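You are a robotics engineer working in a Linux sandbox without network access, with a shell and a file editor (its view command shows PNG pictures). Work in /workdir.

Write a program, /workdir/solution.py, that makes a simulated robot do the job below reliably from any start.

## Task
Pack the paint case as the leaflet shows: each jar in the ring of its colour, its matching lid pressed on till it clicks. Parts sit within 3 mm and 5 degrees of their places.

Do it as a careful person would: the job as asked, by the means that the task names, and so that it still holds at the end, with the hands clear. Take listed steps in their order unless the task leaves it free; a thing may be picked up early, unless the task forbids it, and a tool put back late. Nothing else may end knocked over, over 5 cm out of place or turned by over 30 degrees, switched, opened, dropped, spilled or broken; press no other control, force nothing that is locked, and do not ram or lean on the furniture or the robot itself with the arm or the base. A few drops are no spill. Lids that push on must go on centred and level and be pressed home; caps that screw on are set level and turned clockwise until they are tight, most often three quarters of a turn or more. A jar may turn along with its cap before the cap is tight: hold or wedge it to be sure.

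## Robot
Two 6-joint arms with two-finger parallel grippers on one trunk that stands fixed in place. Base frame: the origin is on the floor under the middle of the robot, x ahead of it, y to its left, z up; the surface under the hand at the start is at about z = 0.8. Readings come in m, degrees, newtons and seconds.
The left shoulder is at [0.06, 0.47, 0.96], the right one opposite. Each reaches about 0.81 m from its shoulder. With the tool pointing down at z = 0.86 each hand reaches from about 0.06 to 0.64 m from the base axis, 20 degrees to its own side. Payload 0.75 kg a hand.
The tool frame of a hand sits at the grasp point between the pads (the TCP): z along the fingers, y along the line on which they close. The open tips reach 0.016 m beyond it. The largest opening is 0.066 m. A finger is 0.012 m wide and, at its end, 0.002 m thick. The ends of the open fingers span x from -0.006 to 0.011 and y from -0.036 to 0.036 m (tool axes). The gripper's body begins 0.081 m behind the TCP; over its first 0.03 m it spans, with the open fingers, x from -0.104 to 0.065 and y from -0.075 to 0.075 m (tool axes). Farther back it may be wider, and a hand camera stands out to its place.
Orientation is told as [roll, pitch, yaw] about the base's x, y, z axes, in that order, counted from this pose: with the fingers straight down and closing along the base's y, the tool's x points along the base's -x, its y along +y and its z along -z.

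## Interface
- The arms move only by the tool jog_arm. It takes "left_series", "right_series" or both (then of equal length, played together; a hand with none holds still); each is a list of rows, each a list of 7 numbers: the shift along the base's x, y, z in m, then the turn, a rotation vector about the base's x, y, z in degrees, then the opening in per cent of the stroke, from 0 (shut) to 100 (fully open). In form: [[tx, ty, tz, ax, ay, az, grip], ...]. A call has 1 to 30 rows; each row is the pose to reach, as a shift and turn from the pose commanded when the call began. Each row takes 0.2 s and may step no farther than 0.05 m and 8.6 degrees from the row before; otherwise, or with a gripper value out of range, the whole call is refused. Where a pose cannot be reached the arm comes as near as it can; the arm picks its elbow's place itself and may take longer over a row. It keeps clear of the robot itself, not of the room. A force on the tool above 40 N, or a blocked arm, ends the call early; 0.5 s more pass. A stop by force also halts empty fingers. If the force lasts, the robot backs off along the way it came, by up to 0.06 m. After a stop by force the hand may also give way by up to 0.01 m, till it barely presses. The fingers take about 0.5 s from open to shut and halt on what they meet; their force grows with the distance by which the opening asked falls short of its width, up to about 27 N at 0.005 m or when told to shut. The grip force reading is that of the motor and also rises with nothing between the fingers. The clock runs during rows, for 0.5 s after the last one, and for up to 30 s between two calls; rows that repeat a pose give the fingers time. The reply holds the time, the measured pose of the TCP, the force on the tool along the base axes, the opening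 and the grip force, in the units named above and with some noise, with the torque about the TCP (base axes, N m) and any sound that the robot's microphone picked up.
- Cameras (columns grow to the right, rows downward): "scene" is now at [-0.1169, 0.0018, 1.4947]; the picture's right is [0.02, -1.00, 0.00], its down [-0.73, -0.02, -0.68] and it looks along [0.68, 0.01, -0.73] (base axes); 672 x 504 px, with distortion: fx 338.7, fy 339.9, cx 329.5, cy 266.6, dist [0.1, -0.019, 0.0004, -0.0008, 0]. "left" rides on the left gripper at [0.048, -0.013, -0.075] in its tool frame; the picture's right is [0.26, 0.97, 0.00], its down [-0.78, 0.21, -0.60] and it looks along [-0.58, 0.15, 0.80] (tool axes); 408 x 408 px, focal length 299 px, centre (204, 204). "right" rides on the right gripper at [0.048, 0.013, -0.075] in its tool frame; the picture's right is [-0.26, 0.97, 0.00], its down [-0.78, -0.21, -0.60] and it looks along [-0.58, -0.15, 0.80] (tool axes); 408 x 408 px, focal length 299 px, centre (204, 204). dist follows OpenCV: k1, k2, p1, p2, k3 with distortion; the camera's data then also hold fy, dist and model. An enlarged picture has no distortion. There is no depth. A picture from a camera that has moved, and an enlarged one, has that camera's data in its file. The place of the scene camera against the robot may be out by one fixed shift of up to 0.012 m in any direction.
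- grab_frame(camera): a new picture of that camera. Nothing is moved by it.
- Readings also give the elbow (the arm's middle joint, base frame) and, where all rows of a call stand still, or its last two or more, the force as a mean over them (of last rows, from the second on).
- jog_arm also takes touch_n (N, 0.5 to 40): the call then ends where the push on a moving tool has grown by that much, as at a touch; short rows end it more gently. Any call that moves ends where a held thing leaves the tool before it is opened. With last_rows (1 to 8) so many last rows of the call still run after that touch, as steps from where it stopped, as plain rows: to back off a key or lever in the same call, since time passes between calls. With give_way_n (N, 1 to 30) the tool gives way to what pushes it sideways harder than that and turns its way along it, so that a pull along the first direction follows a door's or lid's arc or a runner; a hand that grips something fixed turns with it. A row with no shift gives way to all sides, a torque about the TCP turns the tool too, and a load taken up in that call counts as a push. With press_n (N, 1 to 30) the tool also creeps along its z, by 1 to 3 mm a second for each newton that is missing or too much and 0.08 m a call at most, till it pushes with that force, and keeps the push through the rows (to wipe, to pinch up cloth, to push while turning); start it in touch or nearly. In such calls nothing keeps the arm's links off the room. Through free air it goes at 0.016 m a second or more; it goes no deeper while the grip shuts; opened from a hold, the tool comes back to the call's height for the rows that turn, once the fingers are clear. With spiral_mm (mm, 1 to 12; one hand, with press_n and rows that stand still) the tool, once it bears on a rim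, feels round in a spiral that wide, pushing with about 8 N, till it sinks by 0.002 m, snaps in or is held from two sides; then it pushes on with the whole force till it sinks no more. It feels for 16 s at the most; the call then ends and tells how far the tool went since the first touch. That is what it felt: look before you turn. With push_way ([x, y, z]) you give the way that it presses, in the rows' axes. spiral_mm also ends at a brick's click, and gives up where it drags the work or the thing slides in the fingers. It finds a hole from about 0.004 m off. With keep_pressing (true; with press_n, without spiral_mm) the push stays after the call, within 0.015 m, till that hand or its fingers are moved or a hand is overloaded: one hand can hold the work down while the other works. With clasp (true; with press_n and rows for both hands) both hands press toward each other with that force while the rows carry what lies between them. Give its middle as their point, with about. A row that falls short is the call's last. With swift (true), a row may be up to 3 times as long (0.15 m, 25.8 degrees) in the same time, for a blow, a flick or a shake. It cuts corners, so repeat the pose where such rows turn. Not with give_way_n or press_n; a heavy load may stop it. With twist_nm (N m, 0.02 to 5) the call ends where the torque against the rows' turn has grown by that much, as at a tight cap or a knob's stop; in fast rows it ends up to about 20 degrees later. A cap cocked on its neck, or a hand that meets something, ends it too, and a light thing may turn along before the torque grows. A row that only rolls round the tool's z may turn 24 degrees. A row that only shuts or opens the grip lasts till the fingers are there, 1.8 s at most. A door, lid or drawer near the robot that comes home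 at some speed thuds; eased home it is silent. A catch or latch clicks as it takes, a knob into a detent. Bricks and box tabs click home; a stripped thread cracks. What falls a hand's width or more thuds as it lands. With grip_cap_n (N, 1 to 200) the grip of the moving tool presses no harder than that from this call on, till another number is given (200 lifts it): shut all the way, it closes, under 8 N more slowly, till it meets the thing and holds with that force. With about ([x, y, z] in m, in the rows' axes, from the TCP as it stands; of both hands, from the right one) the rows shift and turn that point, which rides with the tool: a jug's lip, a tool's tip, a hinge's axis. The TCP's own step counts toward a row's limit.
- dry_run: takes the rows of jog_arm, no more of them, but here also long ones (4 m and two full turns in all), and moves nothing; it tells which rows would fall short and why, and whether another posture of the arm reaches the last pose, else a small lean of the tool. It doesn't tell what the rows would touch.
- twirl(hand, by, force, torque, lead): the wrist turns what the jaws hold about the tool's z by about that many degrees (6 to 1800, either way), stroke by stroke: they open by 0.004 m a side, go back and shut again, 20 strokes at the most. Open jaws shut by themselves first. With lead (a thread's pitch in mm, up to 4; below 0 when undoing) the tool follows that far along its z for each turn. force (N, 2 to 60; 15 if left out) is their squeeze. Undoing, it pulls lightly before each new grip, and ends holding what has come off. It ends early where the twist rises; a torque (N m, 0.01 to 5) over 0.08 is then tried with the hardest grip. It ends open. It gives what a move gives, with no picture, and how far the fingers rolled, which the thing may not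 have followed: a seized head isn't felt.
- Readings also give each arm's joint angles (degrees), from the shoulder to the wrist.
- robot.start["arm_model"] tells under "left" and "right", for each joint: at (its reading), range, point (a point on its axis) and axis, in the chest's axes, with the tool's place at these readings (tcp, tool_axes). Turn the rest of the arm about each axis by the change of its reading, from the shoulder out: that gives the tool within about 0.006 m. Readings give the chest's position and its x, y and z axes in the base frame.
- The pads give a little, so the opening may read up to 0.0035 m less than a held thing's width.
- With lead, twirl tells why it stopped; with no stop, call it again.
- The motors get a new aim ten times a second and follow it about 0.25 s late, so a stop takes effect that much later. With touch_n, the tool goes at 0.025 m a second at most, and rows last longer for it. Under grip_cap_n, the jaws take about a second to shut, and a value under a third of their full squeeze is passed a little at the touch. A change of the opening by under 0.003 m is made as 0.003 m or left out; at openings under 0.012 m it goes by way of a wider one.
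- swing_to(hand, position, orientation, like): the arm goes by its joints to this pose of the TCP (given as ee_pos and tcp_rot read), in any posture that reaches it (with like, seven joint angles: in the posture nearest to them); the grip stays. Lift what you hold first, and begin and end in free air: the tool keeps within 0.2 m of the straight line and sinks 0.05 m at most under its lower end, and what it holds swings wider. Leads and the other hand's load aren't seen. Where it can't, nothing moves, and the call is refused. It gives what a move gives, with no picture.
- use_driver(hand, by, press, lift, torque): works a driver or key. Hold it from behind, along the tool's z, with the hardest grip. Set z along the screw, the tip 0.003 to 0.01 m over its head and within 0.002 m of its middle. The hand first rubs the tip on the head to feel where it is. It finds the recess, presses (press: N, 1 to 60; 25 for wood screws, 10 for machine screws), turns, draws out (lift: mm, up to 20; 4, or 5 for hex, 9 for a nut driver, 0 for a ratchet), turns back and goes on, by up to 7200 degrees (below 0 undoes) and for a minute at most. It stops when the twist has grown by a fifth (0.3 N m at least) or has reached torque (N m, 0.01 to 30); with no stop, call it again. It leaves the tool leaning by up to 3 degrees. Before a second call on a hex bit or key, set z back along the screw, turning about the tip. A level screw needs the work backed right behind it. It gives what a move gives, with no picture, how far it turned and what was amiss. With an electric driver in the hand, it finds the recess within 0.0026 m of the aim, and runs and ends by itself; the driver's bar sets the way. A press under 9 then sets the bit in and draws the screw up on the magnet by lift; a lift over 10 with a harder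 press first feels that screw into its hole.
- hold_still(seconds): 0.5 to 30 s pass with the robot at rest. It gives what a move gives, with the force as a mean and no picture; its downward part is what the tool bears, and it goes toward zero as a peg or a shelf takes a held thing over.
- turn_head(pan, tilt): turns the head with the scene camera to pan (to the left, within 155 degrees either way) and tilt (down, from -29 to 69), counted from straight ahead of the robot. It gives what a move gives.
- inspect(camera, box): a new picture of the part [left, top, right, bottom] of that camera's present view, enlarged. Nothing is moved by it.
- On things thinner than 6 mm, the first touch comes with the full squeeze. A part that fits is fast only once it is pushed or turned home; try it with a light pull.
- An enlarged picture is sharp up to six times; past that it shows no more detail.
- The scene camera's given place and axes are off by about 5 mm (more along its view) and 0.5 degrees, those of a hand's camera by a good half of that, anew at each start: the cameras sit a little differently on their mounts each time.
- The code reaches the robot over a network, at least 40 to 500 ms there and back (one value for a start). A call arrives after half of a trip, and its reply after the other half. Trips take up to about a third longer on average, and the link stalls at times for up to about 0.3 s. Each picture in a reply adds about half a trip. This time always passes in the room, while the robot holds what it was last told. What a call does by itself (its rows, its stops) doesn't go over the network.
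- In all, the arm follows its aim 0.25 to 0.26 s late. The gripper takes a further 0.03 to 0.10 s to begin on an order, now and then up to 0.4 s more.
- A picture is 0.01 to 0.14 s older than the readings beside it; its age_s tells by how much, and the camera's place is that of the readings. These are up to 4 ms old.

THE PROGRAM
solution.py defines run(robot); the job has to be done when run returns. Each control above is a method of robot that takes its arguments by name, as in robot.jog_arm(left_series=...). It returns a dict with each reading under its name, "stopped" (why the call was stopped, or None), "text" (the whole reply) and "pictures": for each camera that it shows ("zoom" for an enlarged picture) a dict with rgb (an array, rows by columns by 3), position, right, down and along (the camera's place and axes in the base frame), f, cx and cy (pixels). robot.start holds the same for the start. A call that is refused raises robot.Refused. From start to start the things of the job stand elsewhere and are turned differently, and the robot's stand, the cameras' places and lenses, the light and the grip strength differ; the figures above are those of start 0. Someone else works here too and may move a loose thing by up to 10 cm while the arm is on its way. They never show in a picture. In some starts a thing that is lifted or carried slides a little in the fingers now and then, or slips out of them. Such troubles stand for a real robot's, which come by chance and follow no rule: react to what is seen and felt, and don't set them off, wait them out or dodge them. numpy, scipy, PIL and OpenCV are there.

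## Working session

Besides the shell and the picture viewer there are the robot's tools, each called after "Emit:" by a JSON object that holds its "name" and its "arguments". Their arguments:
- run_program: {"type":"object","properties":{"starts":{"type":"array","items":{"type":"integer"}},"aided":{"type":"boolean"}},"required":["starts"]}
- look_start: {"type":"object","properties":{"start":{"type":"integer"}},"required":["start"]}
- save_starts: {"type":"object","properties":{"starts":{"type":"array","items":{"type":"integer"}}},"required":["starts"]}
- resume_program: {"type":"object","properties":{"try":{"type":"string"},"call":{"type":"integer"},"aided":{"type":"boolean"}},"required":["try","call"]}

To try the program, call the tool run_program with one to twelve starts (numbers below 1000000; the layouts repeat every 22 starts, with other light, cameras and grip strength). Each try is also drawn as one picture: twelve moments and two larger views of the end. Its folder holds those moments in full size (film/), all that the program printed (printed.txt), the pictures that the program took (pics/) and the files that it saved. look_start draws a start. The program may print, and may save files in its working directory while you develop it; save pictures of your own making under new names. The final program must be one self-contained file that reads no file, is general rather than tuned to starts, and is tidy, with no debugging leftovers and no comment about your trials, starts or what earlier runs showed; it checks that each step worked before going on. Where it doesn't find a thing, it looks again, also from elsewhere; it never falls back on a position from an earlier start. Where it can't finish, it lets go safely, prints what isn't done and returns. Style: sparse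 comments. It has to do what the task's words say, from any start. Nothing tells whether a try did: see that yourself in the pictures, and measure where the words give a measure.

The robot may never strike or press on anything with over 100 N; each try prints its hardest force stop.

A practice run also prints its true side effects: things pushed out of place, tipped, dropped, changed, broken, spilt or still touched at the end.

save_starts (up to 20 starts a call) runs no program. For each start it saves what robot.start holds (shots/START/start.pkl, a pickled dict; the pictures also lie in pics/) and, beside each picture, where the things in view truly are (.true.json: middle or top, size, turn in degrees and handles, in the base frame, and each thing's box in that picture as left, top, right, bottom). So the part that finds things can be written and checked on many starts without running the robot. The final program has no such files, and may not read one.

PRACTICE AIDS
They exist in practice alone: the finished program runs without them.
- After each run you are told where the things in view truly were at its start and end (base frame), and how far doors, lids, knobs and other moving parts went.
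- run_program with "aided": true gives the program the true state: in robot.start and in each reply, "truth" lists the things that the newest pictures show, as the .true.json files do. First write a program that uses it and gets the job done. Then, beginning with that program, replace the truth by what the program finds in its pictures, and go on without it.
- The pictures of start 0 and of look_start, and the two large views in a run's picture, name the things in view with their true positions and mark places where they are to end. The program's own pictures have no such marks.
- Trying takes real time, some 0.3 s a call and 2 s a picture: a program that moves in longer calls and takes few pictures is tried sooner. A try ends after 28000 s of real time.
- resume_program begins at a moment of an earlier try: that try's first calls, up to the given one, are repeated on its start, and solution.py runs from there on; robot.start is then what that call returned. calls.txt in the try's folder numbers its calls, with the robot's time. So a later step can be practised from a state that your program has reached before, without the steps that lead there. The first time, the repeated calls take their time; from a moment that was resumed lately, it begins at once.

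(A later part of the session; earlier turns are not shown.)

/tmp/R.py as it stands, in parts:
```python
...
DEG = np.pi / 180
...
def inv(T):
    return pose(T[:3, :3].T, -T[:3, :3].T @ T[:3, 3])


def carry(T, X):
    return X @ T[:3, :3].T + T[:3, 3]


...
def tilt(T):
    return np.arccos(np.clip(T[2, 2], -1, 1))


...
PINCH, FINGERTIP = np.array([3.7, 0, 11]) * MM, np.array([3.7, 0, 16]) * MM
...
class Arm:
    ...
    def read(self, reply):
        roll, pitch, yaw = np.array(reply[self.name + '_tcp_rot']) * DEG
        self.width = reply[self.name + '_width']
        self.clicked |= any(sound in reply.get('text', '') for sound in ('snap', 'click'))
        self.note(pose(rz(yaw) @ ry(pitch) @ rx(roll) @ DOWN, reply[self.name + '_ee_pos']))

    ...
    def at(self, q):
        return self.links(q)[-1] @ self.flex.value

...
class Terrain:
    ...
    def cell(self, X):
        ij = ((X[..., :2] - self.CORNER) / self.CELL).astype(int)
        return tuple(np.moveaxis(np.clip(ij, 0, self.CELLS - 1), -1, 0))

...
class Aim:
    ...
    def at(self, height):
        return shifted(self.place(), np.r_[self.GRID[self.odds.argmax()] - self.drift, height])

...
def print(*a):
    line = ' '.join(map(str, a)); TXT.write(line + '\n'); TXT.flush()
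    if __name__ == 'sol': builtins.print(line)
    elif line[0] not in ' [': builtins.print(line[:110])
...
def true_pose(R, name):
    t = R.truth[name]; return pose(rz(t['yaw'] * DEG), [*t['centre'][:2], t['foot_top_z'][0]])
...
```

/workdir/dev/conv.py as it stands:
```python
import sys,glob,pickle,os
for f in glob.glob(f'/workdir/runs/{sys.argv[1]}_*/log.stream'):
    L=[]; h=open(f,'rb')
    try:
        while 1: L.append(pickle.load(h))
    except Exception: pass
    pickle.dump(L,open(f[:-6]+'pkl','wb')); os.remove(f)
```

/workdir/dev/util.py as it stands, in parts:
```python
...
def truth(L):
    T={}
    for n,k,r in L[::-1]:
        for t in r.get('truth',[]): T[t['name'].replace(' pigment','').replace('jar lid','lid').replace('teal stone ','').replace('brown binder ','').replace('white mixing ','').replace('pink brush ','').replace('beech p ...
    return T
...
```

```bash
cd /workdir && cp keep/final_051.py solution.py; python3 dev/conv.py 054 >/dev/null 2>&1; sed -n '/fetch dark/,$p' runs/054_start2045/log.txt | cut -c1-170; awk 'NR>60{printf "%s:%s:%s ", $1,$2,substr($4,1,4)} END{print ""}' runs/054_start2045/calls.txt; ls runs/*/log.pkl | wc -l; du -sh runs
```

```text
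[55] fetch dark divider right cost 0.1 lean 0 pinch [-33.   0.  28.] tilt 1 stops 1 t=194 clock=130
   [57] right dark divider share 0.75 paint 0.99 d [ 0.14 -1.12 -0.46] [ 0.36 -0.03 -0.22] mah 1.7  
   [59] right dark divider share 0.63 paint 0.98 d [0.56 0.11 0.03] [-0.15 -0.13 -0.13] mah 0.9  
  [62] grasp dark divider [-0.12  0.73 -0.31 -0.04  0.02 -0.07] lean 0 z 0.8105
   [65] right dark divider share 0.59 paint 0.82 d [-0.88 -0.4  -0.02] [-0.38  0.87 -0.11] mah 0.7  
  [65] deliver dark divider cost 0.0 stop 0 w 5.0 
   [67] right case share 0.74 paint 0.94 d [ 3.99  0.15 -1.07] [ 0.1  -0.55  0.08] mah 3.3  
   [67] right pale divider share 0.69 paint 0.89 d [-0.23 -0.46  0.07] [-0.34 -0.98  0.05] mah 2.1  
   [67] right dark divider share 0.67 paint 0.80 d [ 0.11  0.17 -0.49] [0.2  0.28 0.15] mah 1.2  
   [68] scene case share 0.90 paint 0.99 d [-0.46  0.21  0.08] [0.01 0.   0.03] mah 2.0  
   [68] scene pale divider share 0.89 paint 0.75 d [ 0.22 -0.14 -0.6 ] [-0.09  0.55 -0.09] mah 2.1  
   [68] scene dark divider share 0.73 paint 1.00 d [0.02 0.65 0.45] [-0.57 -0.1  -0.09] mah 2.9  
   [70] right case share 0.74 paint 0.95 d [-0.31  0.18  0.25] [0.08 0.04 0.08] mah 1.0  
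   [70] right pale divider share 0.71 paint 0.82 d [-0.12 -0.37 -0.05] [-0.22 -0.07 -0.05] mah 2.0  
   [70] right dark divider share 0.65 paint 0.82 d [-0.41  0.04 -0.01] [0.1  0.24 0.  ] mah 0.9  
   [71] scene case share 0.90 paint 0.98 d [ 0.13 -0.14  0.2 ] [ 0.02 -0.    0.  ] mah 0.9  
   [71] scene pale divider share 0.90 paint 0.71 d [-0.02 -0.03 -0.22] [-0.02  0.05 -0.02] mah 0.9  
   [71] scene dark divider share 0.83 paint 1.00 d [-4.84  0.09 -3.99] [ 0.06 -1.63  0.19] mah 2.2  
  [72] ready dark divider [-0.49 -0.85 42.26 -0.35  0.22 -0.32] lean 1
  [73] peck dark divider 40 ok [-0.34  1.08 37.07  0.17  0.2  -0.08]
  [75] peck dark divider 26 ok [ 0.35 -0.16 22.81  0.    0.12  0.25]
   [76] right case share 0.78 paint 0.93 d [ 0.5  -0.21 -0.22] [ 0.09 -0.05  0.1 ] mah 1.4  
   [76] right pale divider share 0.70 paint 0.84 d [-0.08 -0.2  -0.23] [-0.15  0.02 -0.08] mah 1.5  
   [76] right dark divider share 0.86 paint 0.90 d [-3.69 -0.    3.65] [ 0.14  1.81 -0.2 ] mah 2.0  
   [77] scene case share 0.90 paint 0.98 d [-0.02 -0.07  0.16] [ 0.01  0.   -0.  ] mah 0.7  
   [77] scene pale divider share 0.88 paint 0.72 d [ 0.1  -0.1  -0.17] [-0.01  0.03 -0.01] mah 0.9  
   [77] scene dark divider share 0.80 paint 1.00 d [-0.17  0.45  1.24] [-0.14 -1.63  0.18] mah 2.1  
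  [77] ends dark divider [2.08 1.54] [-0.37 -3.9  27.81 -0.28  0.17  0.19]
   [80] right case share 0.74 paint 0.91 d [ 0.34 -0.28  0.02] [-0.03 -0.05  0.04] mah 1.0  
   [80] right pale divider share 0.73 paint 0.87 d [ 0.08 -0.12 -0.18] [-0.07 -0.13 -0.03] mah 1.2  
   [80] right dark divider share 0.78 paint 0.87 d [-0.16 -0.08  0.11] [-0.05  0.18 -0.01] mah 0.6  
   [81] scene case share 0.91 paint 0.99 d [ 0.03 -0.04  0.13] [ 0.01 -0.    0.  ] mah 0.7  
   [81] scene pale divider share 0.92 paint 0.75 d [ 0.05  0.03 -0.08] [ 0.03  0.11 -0.03] mah 1.2  
   [81] scene dark divider share 0.78 paint 1.00 d [0.05 0.34 0.18] [-0.11 -0.36 -0.06] mah 2.1  
  [82] ready dark divider [-0.15 -0.32 43.24  0.14 -0.01  0.17] lean 0
  [83] peck dark divider 40 ok [-0.19 -0.96 35.05 -0.25 -0.2   0.15]
  [85] peck dark divider 26 ok [-0.41  0.23 22.44 -0.01  0.1   0.08]
   [86] right case share 0.72 paint 0.77 d [ 0.01  0.24 -0.26] [ 0.02 -0.   -0.02] mah 0.8  
   [86] right pale divider share 0.72 paint 0.84 d [ 0.05  0.04 -0.26] [-0.04  0.03 -0.01] mah 1.3  
   [86] right dark divider share 0.81 paint 0.90 d [-0.75 -0.1  -0.44] [-0.04  1.61 -0.09] mah 0.9  
   [87] scene case share 0.90 paint 0.98 d [0.02 0.06 0.07] [ 0.01  0.   -0.  ] mah 0.6  
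   [87] scene pale divider share 0.88 paint 0.71 d [ 0.06 -0.1  -0.06] [ 0.01  0.03 -0.01] mah 0.7  
   [87] scene dark divider share 0.79 paint 1.00 d [-0.25  0.26  0.16] [-0.04 -0.69  0.05] mah 1.6  
  [87] ends dark divider [-2.4  -4.65] [-0.44 -0.92 22.47 -0.97  0.06  0.07]
  [88] peck dark divider 20 ok [-0.64 -0.91 15.3  -0.15  0.03  0.19]
   [89] right case share 0.87 paint 0.00 d [-0.04 -0.16  0.1 ] [ 0.03 -0.02  0.03] mah 0.7  
   [89] right pale divider share 0.67 paint 0.82 d [-0.01 -0.13  0.08] [-0.03 -0.04 -0.08] mah 1.5  
   [89] right dark divider share 0.85 paint 0.92 d [-0.54 -0.12 -0.05] [ 0.03  0.97 -0.17] mah 0.8  
   [90] scene case share 0.91 paint 0.99 d [ 0.16 -0.15  0.14] [ 0.01  0.   -0.  ] mah 1.0  
   [90] scene pale divider share 0.84 paint 0.76 d [ 0.01 -0.09  0.05] [ 0.08  0.05 -0.01] mah 1.4  
   [90] scene dark divider share 0.76 paint 1.00 d [-0.2   0.1   0.28] [ 0.01 -0.74  0.12] mah 0.9  
  [90] ends dark divider [-4.18 -5.18] [-0.57 -1.67 15.32 -0.47  0.04  0.12]
  [93] sunk dark divider [-1.04 -1.02  2.46  0.17  0.22  0.13] true@93 [-0.24  0.57 -0.  ] tilt 0
   [96] right case share 0.76 paint 0.95 d [ 0.15 -0.24  0.04] [ 0.09 -0.06  0.09] mah 1.0  
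   [96] right dark divider share 0.75 paint 1.00 d [-0.08 -0.22  0.45] [ 0.37  0.34 -0.05] mah 0.6  
  [96] placed dark divider [-0.83 -1.11  2.86 -0.18  0.58  0.08] true@96 [-0.22  1.56 -0.  ] tilt 0
   [98] scene case share 0.96 paint 0.98 d [0.05 0.08 0.01] [ 0.01 -0.   -0.01] mah 0.2  
The case is packed.
END calls 98 t=263 clock=186 270420
61:137.6:jog_ 62:139.0:jog_ 63:140.2:jog_ 64:142.8:jog_ 65:142.9:grab 66:148.8:jog_ 67:148.9:grab 68:149.6:insp 69:151.8:jog_ 70:151.9:grab 71:152.5:insp 72:155.0:jog_ 73:156.2:jog_ 74:157.6:jog_ 75:158.8:jog_ 76:158.9:grab 77:159.3:insp 78:161.2:jog_ 79:163.2:jog_ 80:163.3:grab 81:163.7:insp 82:166.0:jog_ 83:167.3:jog_ 84:168.7:jog_ 85:169.9:jog_ 86:170.0:grab 87:170.4:insp 88:171.9:jog_ 89:172.0:grab 90:172.4:insp 91:174.6:jog_ 92:175.5:jog_ 93:176.6:jog_ 94:177.8:jog_ 95:180.2:jog_ 96:180.2:grab 97:186.3:jog_ 98:186.4:insp 
51
3.2G	runs
```

```bash
cd /workdir && ls -la runs/*/log.pkl | awk '{printf "%s(%dM) ", $9, $5/1e6}' | sed 's#runs/##g; s#/log.pkl##g'; echo; cat dev/conv.py; cd dev; cat > t63.py <<'EOF'
"believed against true pose of the dividers, in the case's frame, at each observation"
import sys,os; import at as A
run,n=sys.argv[1],int(sys.argv[2])
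os.makedirs('/tmp/rp',exist_ok=True); os.system('rm -f /tmp/rp/ov_*')
src=open(os.environ.get('SRC') or f'/workdir/runs/{run}/solution.py').read()+'''
_trace=trace
def trace(cell,pic,thing,sight,T,d,S,share,there):
    _trace(cell,pic,thing,sight,T,d,S,share,there); R=cell.robot
    if thing.name=='dark divider' and thing.name in R.truth:
        t=R.truth[thing.name]; C=true_pose(R,'case'); B=inv(cell.case.pose)@thing.pose
        e=B[:3,:3].T@(carry(B,thing.shape.middle)-carry(inv(C),np.array(t['centre'])))
        builtins.print(R.n,pic.arm.name if pic.arm else 'scene',f'{share:.2f}',d[:3]*1e3,d[3:]/DEG,'err',e*1e3,f"tilt {tilt(B)/DEG:.1f}/{t['tilt']}",'hold',carry(inv(thing.value),PINCH)*1e3 if thing.holder in cell.arms else '', t['call'], t['centre'])
'''
open('/tmp/R.py','w').write(src)
try: A.at(run,n,src='/tmp/R.py',quiet=True,save=1)
except SystemExit: pass
EOF
python3 t63.py 054_start2045 95 | cut -c1-200
```

```text
005_start8(28M) 006_start8(2M) 008_start8(3M) 009_start110(18M) 009_start111(18M) 009_start112(18M) 009_start113(18M) 009_start114(18M) 009_start115(18M) 009_start116(18M) 009_start117(18M) 009_start118(18M) 009_start119(18M) 009_start120(18M) 010_start118(18M) 011_start121(2M) 012_start8(21M) 013_start8(19M) 014_start8(2M) 015_start8(23M) 016_start8(13M) 020_start209(14M) 020_start210(14M) 020_start211(14M) 020_start212(14M) 020_start213(14M) 020_start214(14M) 020_start215(14M) 020_start216(14M) 020_start217(14M) 020_start218(14M) 020_start219(14M) 020_start224(14M) 038_start2002(32M) 038_start2004(30M) 038_start2005(35M) 038_start2006(29M) 038_start2007(30M) 039_start2003(34M) 039_start2005(35M) 039_start2006(30M) 039_start2008(35M) 042_start2030(36M) 043_start2024(38M) 043_start2027(39M) 043_start2029(38M) 043_start2031(39M) 046_start2028(28M)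 048_start12(34M) 048_start9(39M) 054_start2045(33M) 
import sys,glob,pickle,os
for f in glob.glob(f'/workdir/runs/{sys.argv[1]}_*/log.stream'):
    L=[]; h=open(f,'rb')
    try:
        while 1: L.append(pickle.load(h))
    except Exception: pass
    pickle.dump(L,open(f[:-6]+'pkl','wb')); os.remove(f)
12 scene 0.91 [0.16 0.31 0.39] [-0.06 -0.05  0.05] err [-0.99 -2.92 -3.76] tilt 0.6/0 hold  12 [0.442, -0.24, 0.828]
30 right 0.69 [2.47 6.02 4.81] [ 0.06 -0.23  0.34] err [0.64 1.29 1.12] tilt 0.8/0 hold  30 [0.442, -0.24, 0.828]
32 right 0.72 [ 0.23  0.1  -0.33] [-0.14  0.    0.  ] err [0.68 1.37 1.21] tilt 0.9/0 hold  32 [0.442, -0.24, 0.828]
57 right 0.75 [ 0.14 -1.12 -0.46] [ 0.36 -0.03 -0.22] err [1.65 1.17 2.59] tilt 0.8/0 hold  57 [0.442, -0.24, 0.828]
59 right 0.63 [0.56 0.11 0.03] [-0.15 -0.13 -0.13] err [1.92 1.65 2.61] tilt 0.1/0 hold  59 [0.442, -0.24, 0.828]
65 right 0.59 [-0.88 -0.4  -0.02] [-0.38  0.87 -0.11] err [1.06 1.55 2.95] tilt 0.7/1 hold [-31.97  -0.31  26.87] 65 [0.441, -0.239, 0.872]
67 right 0.67 [ 0.11  0.17 -0.49] [0.2  0.28 0.15] err [ 7.87 -0.78  1.32] tilt 2.1/3 hold [-32.    -0.55  27.14] 67 [0.392, -0.033, 0.877]
68 scene 0.73 [0.02 0.65 0.45] [-0.57 -0.1  -0.09] err [7.78 0.03 2.72] tilt 2.6/3 hold [-31.88  -0.84  26.69] 68 [0.392, -0.033, 0.876]
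70 right 0.65 [-0.41  0.04 -0.01] [0.1  0.24 0.  ] err [ 8.5  -0.11  1.7 ] tilt 0.6/1 hold [-31.67  -0.84  26.71] 70 [0.387, -0.033, 0.873]
71 scene 0.83 [-4.84  0.09 -3.99] [ 0.06 -1.63  0.19] err [ 3.15 -0.01 -2.36] tilt 1.1/1 hold [-26.08  -0.83  31.42] 71 [0.387, -0.033, 0.873]
76 right 0.86 [-3.69 -0.    3.65] [ 0.14  1.81 -0.2 ] err [ 0.18 -0.44  0.53] tilt 1.9/1 hold [-23.2   -0.86  27.17] 76 [0.394, -0.033, 0.855]
77 scene 0.80 [-0.17  0.45  1.24] [-0.14 -1.63  0.18] err [-0.45 -0.06  2.81] tilt 0.3/1 hold [-22.33  -1.03  26.5 ] 77 [0.394, -0.033, 0.854]
80 right 0.78 [-0.16 -0.08  0.11] [-0.05  0.18 -0.01] err [-0.77  0.15  2.15] tilt 0.6/1 hold [-22.25  -1.01  26.39] 80 [0.399, -0.034, 0.871]
81 scene 0.78 [0.05 0.34 0.18] [-0.11 -0.36 -0.06] err [-0.79  0.39  2.41] tilt 0.5/1 hold [-22.14  -1.08  26.25] 81 [0.399, -0.034, 0.871]
86 right 0.81 [-0.75 -0.1  -0.44] [-0.04  1.61 -0.09] err [-1.76  0.01  2.2 ] tilt 1.7/1 hold [-22.08  -1.05  26.11] 86 [0.399, -0.033, 0.849]
87 scene 0.79 [-0.25  0.26  0.16] [-0.04 -0.69  0.05] err [-2.22  0.18  2.43] tilt 1.0/1 hold [-21.52  -1.12  26.12] 87 [0.399, -0.033, 0.849]
89 right 0.85 [-0.54 -0.12 -0.05] [ 0.03  0.97 -0.17] err [-1.67  0.21  1.98] tilt 1.2/0 hold [-21.4   -1.08  25.88] 89 [0.398, -0.033, 0.842]
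90 scene 0.76 [-0.2   0.1   0.28] [ 0.01 -0.74  0.12] err [-2.09  0.32  2.3 ] tilt 0.5/0 hold [-20.87  -1.11  25.83] 90 [0.398, -0.033, 0.842]
```

```bash
cd /workdir; cmp solution.py keep/final_051.py && echo same; wc -l solution.py src/*; ls runs | tail -30; ls runs/051_start2044
```

```text
same
  2337 solution.py
   129 src/a_geom.py
   188 src/b_shapes.py
   158 src/c_models.py
   314 src/d_vision.py
    91 src/e_belief.py
   167 src/f_arm.py
    99 src/g_find.py
   183 src/h_plan.py
   377 src/i_cell.py
   649 src/j_job.py
  4692 total
049_start2033
049_start2034
049_start2035
049_start2036
049_start2037
049_start2038
049_start2039
049_start2040
049_start2041
049_start2042
049_start2043
050_start2036
050_start2040
050_start2042
050_start571
051_start2044
051_start2045
051_start2046
051_start2047
051_start2048
051_start2049
051_start2050
051_start2051
051_start2052
051_start2053
051_start2054
051_start2064
052_start2045
053_start2045
054_start2045
calls.txt
film.png
printed.txt
solution.py
```

```bash
cd /workdir; cat src/i_cell.py
```

```text
# ---------------------------------------------------------------- looking and moving

def grasps(*rows):
    return [Grasp(*row, lean) for row in rows for lean in LEANS]


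def upturned_grasps(shape, *rows):
    """Ways to take a thing that stands on its head."""
    return [Grasp(*row, lean, overturned(shape, pose())) for row in rows for lean in LEANS[:11]]


def edgewise_grasps():
    """Ways to take a fallen divider across its width, with the jaws in its plane or somewhat askew."""
    rolls = [(0, 3.4, 3.6), (0, -1, 3), (16, -2.2, 3.4), (-16, -2.2, 3.4)]
    return [Grasp(along, height, 40, penalty + abs(along) / 100, lean, pose(rx((side + roll) * DEG), UP * 20 * MM))
            for side in (-90, 90) for roll, height, penalty in rolls for along in (-22, 22, 45) for lean in LEANS[:9]]


def overturned(shape, B):
    middle = pose(None, shape.middle)
    return B @ middle @ pose(rx(np.pi)) @ inv(middle)


def rest_doubt(T, shift):
    """How well the pose of a thing is known that has been seen resting, upright or not."""
    lean = (1.5 if slant(T) < 5 * DEG else 9) * DEG
    A = adjoint(pose(T[:3, :3].T))
    return A @ spread([shift, shift, 4 * MM], [lean, lean, 5 * DEG]) @ A.T


class Cell:
    """The robot and what it knows of the table."""

    def __init__(self, robot):
        self.robot, self.belief = robot, Belief()
        self.arms = [Arm(robot, name, self.belief) for name in ('left', 'right')]
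        self.head = Part(self.belief, np.eye(4), spread(8 * MM, .4 * DEG))
        self.gains = {camera: np.ones(3) for camera in [None] + self.arms}
        self.overview, self.map, self.outset, self.things = None, None, None, {}
        self.case = self.add('case', case_shape())
        self.add('mill', mill_shape())
        self.add('rack', rack_shape())
        self.add('muller', muller_shape(), 0, grasps((0, 59, 28.4, 0), (0, 38, 22, 1.5), (0, 6.5, 45.2, 2)))
        self.add('bottle', bottle_shape(), 0, grasps((0, 76, 21.6, 0), (0, 40, 42.6, 1)))
        self.add('soap', soap_shape(), 4, grasps((0, 48, 42, 0), (0, 32, 42, .5)))
        cup = cup_shape()
        self.add('cup', cup, 0, grasps((0, 48, 45.6, 0), (0, 32, 45, .5)) + upturned_grasps(cup, (0, 42, 43.6, 0)))
        for name, length, *look in (('dark divider', 141, 'walnut', False), ('pale divider', 125, 'birch', True)):
            self.add(name, divider_shape(length, *look), 2,
                     grasps((37.5 - length / 2, 28, 6, 0), (-18, 28, 6, .4), (25, 28, 6, .8)) + edgewise_grasps())
        colours = sorted(RINGS, key=lambda c: c in ('white', 'black'))
        for colour, jar in zip(colours, map(jar_shape, colours)):
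            self.add(colour + ' jar', jar, 0, grasps((0, 27, 36, 0), (0, 31, 36, .3), (0, 13, 36, .6))
                     + upturned_grasps(jar, (0, 36, 36, 0)))
        for colour, lid in zip(colours, map(lid_shape, colours)):
            self.add(colour + ' lid', lid, 0, grasps((0, 6.5, 38, 0), (0, 8, 38, .2), (0, 9.5, 38, .6))
                     + upturned_grasps(lid, (0, 7, 38, 0), (0, 9, 38, .4), (0, 10.5, 38, 1)))

    def add(self, name, *details):
        self.things[name] = Thing(self.belief, name, *details)
        return self.things[name]

    def other(self, arm):
        return self.arms[arm is self.arms[0]]

    def known(self, but=None):
        return [t for t in self.things.values() if t.known and t is not but]

    def terrain(self, *but):
        standing = [t for t in self.things.values() if t.holder not in self.arms and t not in but]
        clouds = [carry(B, t.shape.cloud) for t in standing for B in ([t.pose] if t.known else t.hints[:1])]
        return Terrain(clouds + [X for t in but for X in t.bumps])

    def eye(self, pic):
        return pic.arm.mount.after(pic.arm.frame()) if pic.arm else self.head.after(self.belief.origin())

    def picture(self, shots, arm=None):
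        return Picture(shots, self.gains[arm], arm)

    def balance(self, pic):
        """Sets a camera's colour balance by the case's grey insert and its white ring."""
        T = inv(self.eye(pic)[0]) @ self.case.pose
        uv, paint, _ = self.sight(pic, self.case, T).skin(T, 9999)
        if (paint == PAINT['grey']).sum() > 40:
            gains = [colour / np.median(sample(pic.rgb, uv[paint == PAINT[name]]), 0)
                     for name, colour in NEUTRALS.items() if (paint == PAINT[name]).sum() > 8]
            self.gains[pic.arm] *= gains[0][1] * np.mean([gain / gain[1] for gain in gains], 0)

    def hand_picture(self, arm):
        arm.flex.loosen(.2 * MM, .03 * DEG)
        return self.picture([self.robot.grab_frame(camera=arm.name)['pictures'][arm.name]], arm)

    def pixel(self, X):
        """Where points lie in the scene camera's whole, distorted picture."""
        view, X = self.overview, carry(inv(self.head.value), np.atleast_2d(X))
        K = np.array([[view['f'], 0, view['cx']], [0, view.get('fy', view['f']), view['cy']], [0, 0, 1]])
        return cv2.projectPoints(X, np.zeros(3), np.zeros(3), K, np.array(view.get('dist', [0.0] * 5)))[0][:, 0]

    def zoom(self, uv):
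        size = np.array(self.overview['rgb'].shape[1::-1])
        half = size / 2 * np.clip((np.ptp(uv, axis=0) / size).max(), 1 / 6, 1)
        middle = np.clip((uv.min(0) + uv.max(0)) / 2, half, size - half)
        return self.robot.inspect(camera='scene', box=np.r_[middle - half, middle + half].tolist())['pictures']['zoom']

    def scene_picture(self, point, reach):
        around = reach * np.array([[.7, 0, 0], [-.7, 0, 0], [0, 1, 0], [0, -1, 0]])
        return self.picture([self.zoom(self.pixel(point + around))])

    def hands(self, pic):
        return [screen for arm in self.arms for screen in arm.screens(arm is pic.arm)]

    def sight(self, pic, thing, T):
        back = inv(self.eye(pic)[0])
        screens = [(shape, back @ S, slack) for shape, S, slack in self.hands(pic)]
        centre = carry(T, thing.shape.middle)
        for other in self.known(thing):
            S = back @ other.pose
            X = carry(S, other.shape.middle)
            aside = np.linalg.norm(X - centre * np.clip(X @ centre / (centre @ centre), 0, 1))
            if aside < thing.shape.radius + other.shape.radius:
                near = other is self.case or other.holder is thing or thing.holder is other.holder is self.case
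                screens.append((other.shape, S, .3 * MM if near else -.7 * MM))
        return Sight(pic, thing.shape, back[:3, 2], screens)

    def observe(self, pic, *things):
        """Refines things in a picture. For each: True if it is there, False if not, None if it is out of sight."""
        verdicts = []
        for thing in things:
            if pic.arm and thing.holder is pic.arm:
                self.check_swing(pic, thing)
            T, H, S = self.belief.relate(self.eye(pic), thing.frame())
            sight = self.sight(pic, thing, T)
            edges = sight.outline(T)[0]
            if len(edges) < 22 or edges[:, 11].sum() < 8:
                verdicts.append(None)
                continue
            d, info, share = sight.locate(T, S)
            odd = d @ np.linalg.solve(S, d) > 20
            held_down = thing.holder is self.case and (thing.fast or any(arm.load for arm in self.arms))
            if (share < .68 or odd) and not held_down:
                slip = self.slip(thing)
                slender = thing.kind == 'divider' and share < .6 and not (thing.holder and thing.holder is pic.arm)
                wide = sight.locate(T, S + slip, asides=np.array([-17, -8, 8, 17] * slender) * MM)
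                if wide[2] > share + (-.03 if odd else .12) and sight.painted(T @ twist(wide[0])) > .3:
                    thing.fade(1, slip)
                    S, (d, info, share) = S + slip, wide
            familiar = (thing.checked or thing is self.case) and d @ np.linalg.solve(S, d) < 5
            least = .46 if thing.name == 'pale divider' and not thing.holder else .3  # it has the table's colour
            offered = pic.arm and thing.holder is self.other(pic.arm) and not odd
            there = (share > (.4 if offered else .5 if familiar else .7)
                     or share > least and sight.painted(T @ twist(d), shaded=thing.holder in self.arms) > .28)
            there = there and self.contrary(sight, thing, T @ twist(d)) < .7
            if there:
                blur, depth = .12 * MM / thing.shape.radius, np.r_[inv(T)[:3, 3], 0, 0, 0]
                self.belief.learn(H, S, d, info, spread(.12 * MM, blur) + 3 * blur ** 2 * np.outer(depth, depth))
            trace(self, pic, thing, sight, T, d, S, share, there)
            verdicts.append(there)
        return verdicts

    def check_swing(self, pic, thing):
        """Notices if a held thing has swung far round between the fingers."""
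        held, pinch, found = thing.value, pose(None, PINCH), []
        for angle in np.r_[0, np.arange(-100, 101, 20)] * DEG:
            thing.value = pinch @ pose(ry(angle)) @ inv(pinch) @ held
            found.append(self.judge(pic, thing, thing.pose))
            if found[0][0] > .5 * found[0][1]:
                break
        thing.value = held
        merit, most, B = max(found, key=lambda f: f[0])
        note(self, 'swing', thing, pic.arm, found)
        if merit > max(found[0][0] + .15, .4 * most):
            thing.value = inv(pic.arm.pose) @ B
            thing.fade(0, self.slip(thing) * .5 ** 2)

    def slip(self, thing):
        """How far a thing may have been shifted unnoticed and still be recognised."""
        if thing.holder in self.arms:
            A = adjoint(inv(thing.value) @ pose(None, PINCH))
            return A @ spread(np.array([3, .5, 4]) * MM, np.array([2, 9, 2]) * DEG) @ A.T
        if thing.kind == 'divider' and thing.upright:
            return spread(4 * MM, np.array([.5, 1.5, 6]) * DEG)
        return spread(4 * MM, 6 * DEG) if thing.grips else spread([5 * MM, 5 * MM, 0], [0, 0, 1.5 * DEG])

    def taken(self, pic, but, *more):
        """At half size, the parts of a picture that show known things, and more shapes at their poses."""
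        mask, back = np.zeros(pic.coarse.shape[:2], np.uint8), inv(self.eye(pic)[0])
        for shape, B in [(t.shape, t.pose) for t in self.known(but) if t.grips] + list(more):
            X = carry(back @ B, shape.cloud)
            if X[:, 2].min() > .02:
                cv2.fillConvexPoly(mask, cv2.convexHull((pic.project(X) / 2).astype(np.int32)), 1)
        return mask > 0

    def barren(self, thing):
        """At half size, the parts of the map where a thing that has been moved cannot be: nothing has changed there."""
        if thing.home is None:
            return np.zeros(self.map.coarse.shape[:2], bool)
        return self.map.unchanged(*self.outset) & ~self.taken(self.map, thing, (thing.shape, thing.home))

    def search(self, pic, thing):
        """Looks for a thing all over a picture. What a hand's camera finds is checked in the view from above."""
        case, stray = self.case.pose, self.straying(thing)
        near, far = (-.14, .15) if thing.last is None else (-.21, .22)
        u, v = np.mgrid[-.63:.64:.07, near:far if thing.grips else .3:.07].reshape(2, -1)
        taken = self.taken(pic, thing) | (False if pic.arm else self.barren(thing))
        search = Search(pic, self.eye(pic)[0], thing.shape, taken, stray, self.ground)
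        poses = search.candidates(carry(case, np.c_[u, v, 0 * u])[:, :2], *postures(thing, heading(case[:, 0])))
        found, poses = [], poses + thing.hints
        dropped = thing.reversible and thing.home is not None
        poses += [overturned(thing.shape, B) for B in poses if dropped or tilt(B) > 55 * DEG]
        for B in poses:
            merit, _, B = self.judge(pic, thing, B)
            if pic.arm and merit > .2:
                second, weight, _ = self.judge(self.map, thing, B)
                merit = (merit + second) / (1 + weight)
            found.append((merit - .03 * tilt(B) ** .5 - .3 * self.clashes(thing, B) - stray(B), B))
        found.sort(key=lambda f: -f[0])
        trace_search(self, thing, found, pic)
        if not pic.arm:
            thing.hints = [B for merit, B in found[:4] if merit > .2]
        for merit, B in found[:1]:
            if merit > (.42 if thing.grips else .25):
                thing.put(B, rest_doubt(B, 3 * MM), self.case if self.in_case(B[:2, 3]) else None)
                if not self.observe(pic, thing)[0]:
                    thing.holder, thing.known = None, False
                elif pic.arm:
                    self.observe(self.map, thing)
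                thing.checked = bool(pic.arm)
        return thing.known

    def judge(self, pic, thing, B):
        """The merit of a pose for a thing in a picture, the most that its view allows, and that pose refined."""
        eye, shape = self.eye(pic)[0], thing.shape
        T = inv(eye) @ B
        sight = self.sight(pic, thing, T)
        if len(sight.outline(T)[0]) < 22:
            return 0, 0, B
        held = thing.holder in self.arms
        d, _, share = sight.locate(T, self.slip(thing) if held else rest_doubt(B, (3 if pic.arm else 2) * MM), np.inf)
        T = T @ twist(d)
        shown = len(sight.outline(T, 9999)[0]) / max(len(Sight(pic, shape, UP).outline(T, 9999)[0]), 1)
        most = pic.holds(pic.project(carry(T, shape.cloud))).mean() ** .5 * shown ** .35
        merit = most * share * sight.painted(T, held) ** .5 * (1 - .5 * shape.round * sight.spilt(T))
        if thing.name == 'cup' and tilt(eye @ T) > 40 * DEG and not held:
            merit *= 1 - .4 * sight.reversed(T)
        return merit * (1 - .4 * self.contrary(sight, thing, T)), most, eye @ T

    def contrary(self, sight, thing, T):
        """How much a lid that has left a hand seems to lie the other way up."""
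        loose = thing.kind == 'lid' and thing.home is not None and thing.holder not in self.arms and not thing.fast
        return sight.inside_out(T) if loose else 0.0

    def in_case(self, xy):
        return (abs(carry(inv(self.case.pose), np.r_[xy, TABLE])[:2]) < self.case.shape.hi[:2]).all()

    def ground(self, xy):
        if not self.in_case(xy):
            return TABLE + BOARD / 2
        return TABLE + (INSERT if carry(inv(self.case.pose), np.r_[xy, TABLE])[0] < 28 * MM else FLOOR) * MM

    def straying(self, thing):
        """How unlikely a place is for a thing: it is expected where it was, or else near its like."""
        like = [t.pose[:2, 3] for t in self.known(thing) if t.kind == thing.kind and not t.holder]
        near = [thing.last] if thing.last is not None else like if thing.grips else []
        reach = .06 if thing.kind == 'divider' else .15
        barren, back = self.barren(thing).astype(np.float32), inv(self.head.value)

        def stray(B):
            xy = B[:2, 3]
            away = min((ramp(np.linalg.norm(xy - other), reach, 3 * reach) for other in near), default=0)
            away += ramp(np.linalg.norm(xy - self.case.pose[:2, 3]), .58, .72)
            refuted = sum(np.linalg.norm(xy - other) < max(15 * MM, thing.shape.hi[0] / 2) for other in thing.refuted)
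            away += ramp(sample(barren, self.map.project(carry(back @ B, thing.shape.cloud[::8])) / 2).mean(), .3, .8)
            if thing.kind == 'divider':  # seen edge-on, it is like any strip
                away += ramp(abs(unit(carry(inv(B), self.head.value[:3, 3]))[1]), .35, .1) * (tilt(B) > 15 * DEG)
            return .2 * away + .08 * min(refuted, 2) + self.in_case(xy) * (.3 if thing.home is None else .08)
        return stray

    def clashes(self, thing, B):
        X = carry(B, thing.shape.middle)
        return any((abs(carry(inv(t.pose), X) - t.shape.middle) < (t.shape.hi - t.shape.lo) / 2 - 3 * MM).all()
                   for t in self.known(thing) if t is not self.case)

    def survey(self):
        """Takes the whole table in one sharp picture, the map."""
        for arm in self.arms:
            self.park(arm)
        width = self.overview['rgb'].shape[1]
        far, near = self.pixel([(.78, 0, TABLE + .05), (.2, 0, TABLE)])[:, 1]
        us, vs = np.linspace(18, width - 18, 5), np.linspace(far, near, 3)
        self.draw_map([self.zoom(np.array([[us[i] - 4, vs[k] - 4], [us[i + 1] + 4, vs[k + 1] + 4]]))
                       for i in range(4) for k in range(2)])

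    def draw_map(self, shots):
        self.map = None  # two maps at once would take too much memory
        self.map = self.picture(shots)

    def find_case(self):
        self.case.loosen([1 * MM, 1 * MM, 0], [0, 0, .3 * DEG])
        if not (self.case.known and self.observe(self.map, self.case)[0]):
            rough = find_rings(self.map, self.eye(self.map)[0])
            self.case.put(rough, spread([8 * MM, 8 * MM, .3 * MM], [.001, .001, .03]))
            self.case.known = bool(self.observe(self.map, self.case)[0])
        return self.case.known

    def take_stock(self, anew=True):
        """Checks the known things in the map and looks for the others."""
        if anew:
            self.survey()
        if not self.find_case():
            raise Trouble('the case is not to be seen')
        for thing in self.known(self.case):
            if not thing.holder and self.observe(self.map, thing)[0] is False:
                thing.forget()
        for thing in 2 * list(self.things.values()):
            if not thing.known:
                self.search(self.map, thing)

    def calibrate(self, pic):
        """Finds where a hand's camera sits from the open fingers in its picture."""
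        arm = pic.arm
        T, H, S = self.belief.relate(self.eye(pic), arm.frame())
        sight = Sight(pic, finger_shape(arm.width), self.eye(pic)[0][2, :3])
        d, info, share = sight.locate(T, S, np.inf)
        if share > .4:
            self.belief.learn(H, S, d, info, spread(.3 * MM, .1 * DEG))

    def travel(self, arm, T):
        """Takes the hand over everything to a pose."""
        A, terrain = arm.pose, self.terrain()
        P = hand_points(max(arm.width, arm.grip))
        if arm.load:
            P = np.vstack([P, carry(arm.load.value, arm.load.shape.cloud[::3])])
        for rise in np.arange(0, .2, .015):
            z = min(A[2, 3], T[2, 3]) + rise
            A2, T2 = raised(A, max(z - A[2, 3], 0)), raised(T, max(z - T[2, 3], 0))
            qa, qb = arm.solve(A2)[0], arm.solve(T2)[0]
            n = int(np.ceil(max(gap(A2, T2)[0] / .028, abs(qb - qa).max() / (6 * DEG)))) + 2
            s = np.arange(1, n + 1) / n
            across = [qa + (qb - qa) * k for k in s - .1 * np.sin(2 * np.pi * s)]
            X = np.array([carry(arm.at(q), P) for q in [qa] + across])
            if terrain.shortfall(X) < -14 * MM:
                break
        up = arm.line(A, A2, .02) if A2[2, 3] > A[2, 3] else []
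        down = arm.line(T2, T, .015) if T2[2, 3] > T[2, 3] else []
        arm.follow(up + across + down)

    def hover(self, arm, T):
        """Takes the empty hand to a pose, or as far above it as is safe."""
        short = self.terrain().shortfall(carry(T, hand_points(arm.grip)))
        self.travel(arm, raised(T, max(short + 10 * MM, 0)))

    def view(self, arm, point, yaw):
        """A picture of a point by a hand's camera, if possible with the hand turned to yaw."""
        yaws = np.arange(-180, 180, 15) * DEG
        sight = carry(arm.mount.value, UP * .27)
        turns = [pointing(a, lean * DEG) for lean in (0, 12, 24) for a in yaws]
        T = np.array([pose(R, point - R @ sight) for R in turns])
        if not arm.load:
            arm.grip = OPEN
        self.hover(arm, T[np.argmin(strain(arm, T) + np.tile(wrap(yaws - yaw) ** 2, 3))])
        return self.hand_picture(arm)

    def roughness(self, xy, radius):
        """How little a spot looked like bare, level wood in the last picture of the table, from 0 to 1."""
        offsets = np.mgrid[-1:1:21j, -1:1:21j].reshape(2, -1).T
        P = xy + offsets[np.hypot(*offsets.T) <= 1] * radius
        uv = self.map.project(carry(inv(self.head.value), np.c_[P, np.full(len(P), TABLE + BOARD / 2)]))
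        hsv = self.map.colour(uv)
        dark, bright = np.percentile(hsv[:, 2], [3, 97])
        return max(ramp(dark / (bright + 1e-6), .82, .62), ramp(likeness(hsv, PAINT['wood']).mean(), .9, .7))

    def park(self, arm):
        home = pose(pointing(0), (.3, -.5 * arm.side, 1.12))
        if gap(arm.pose, home)[0] > .05:
            self.travel(arm, home)
```

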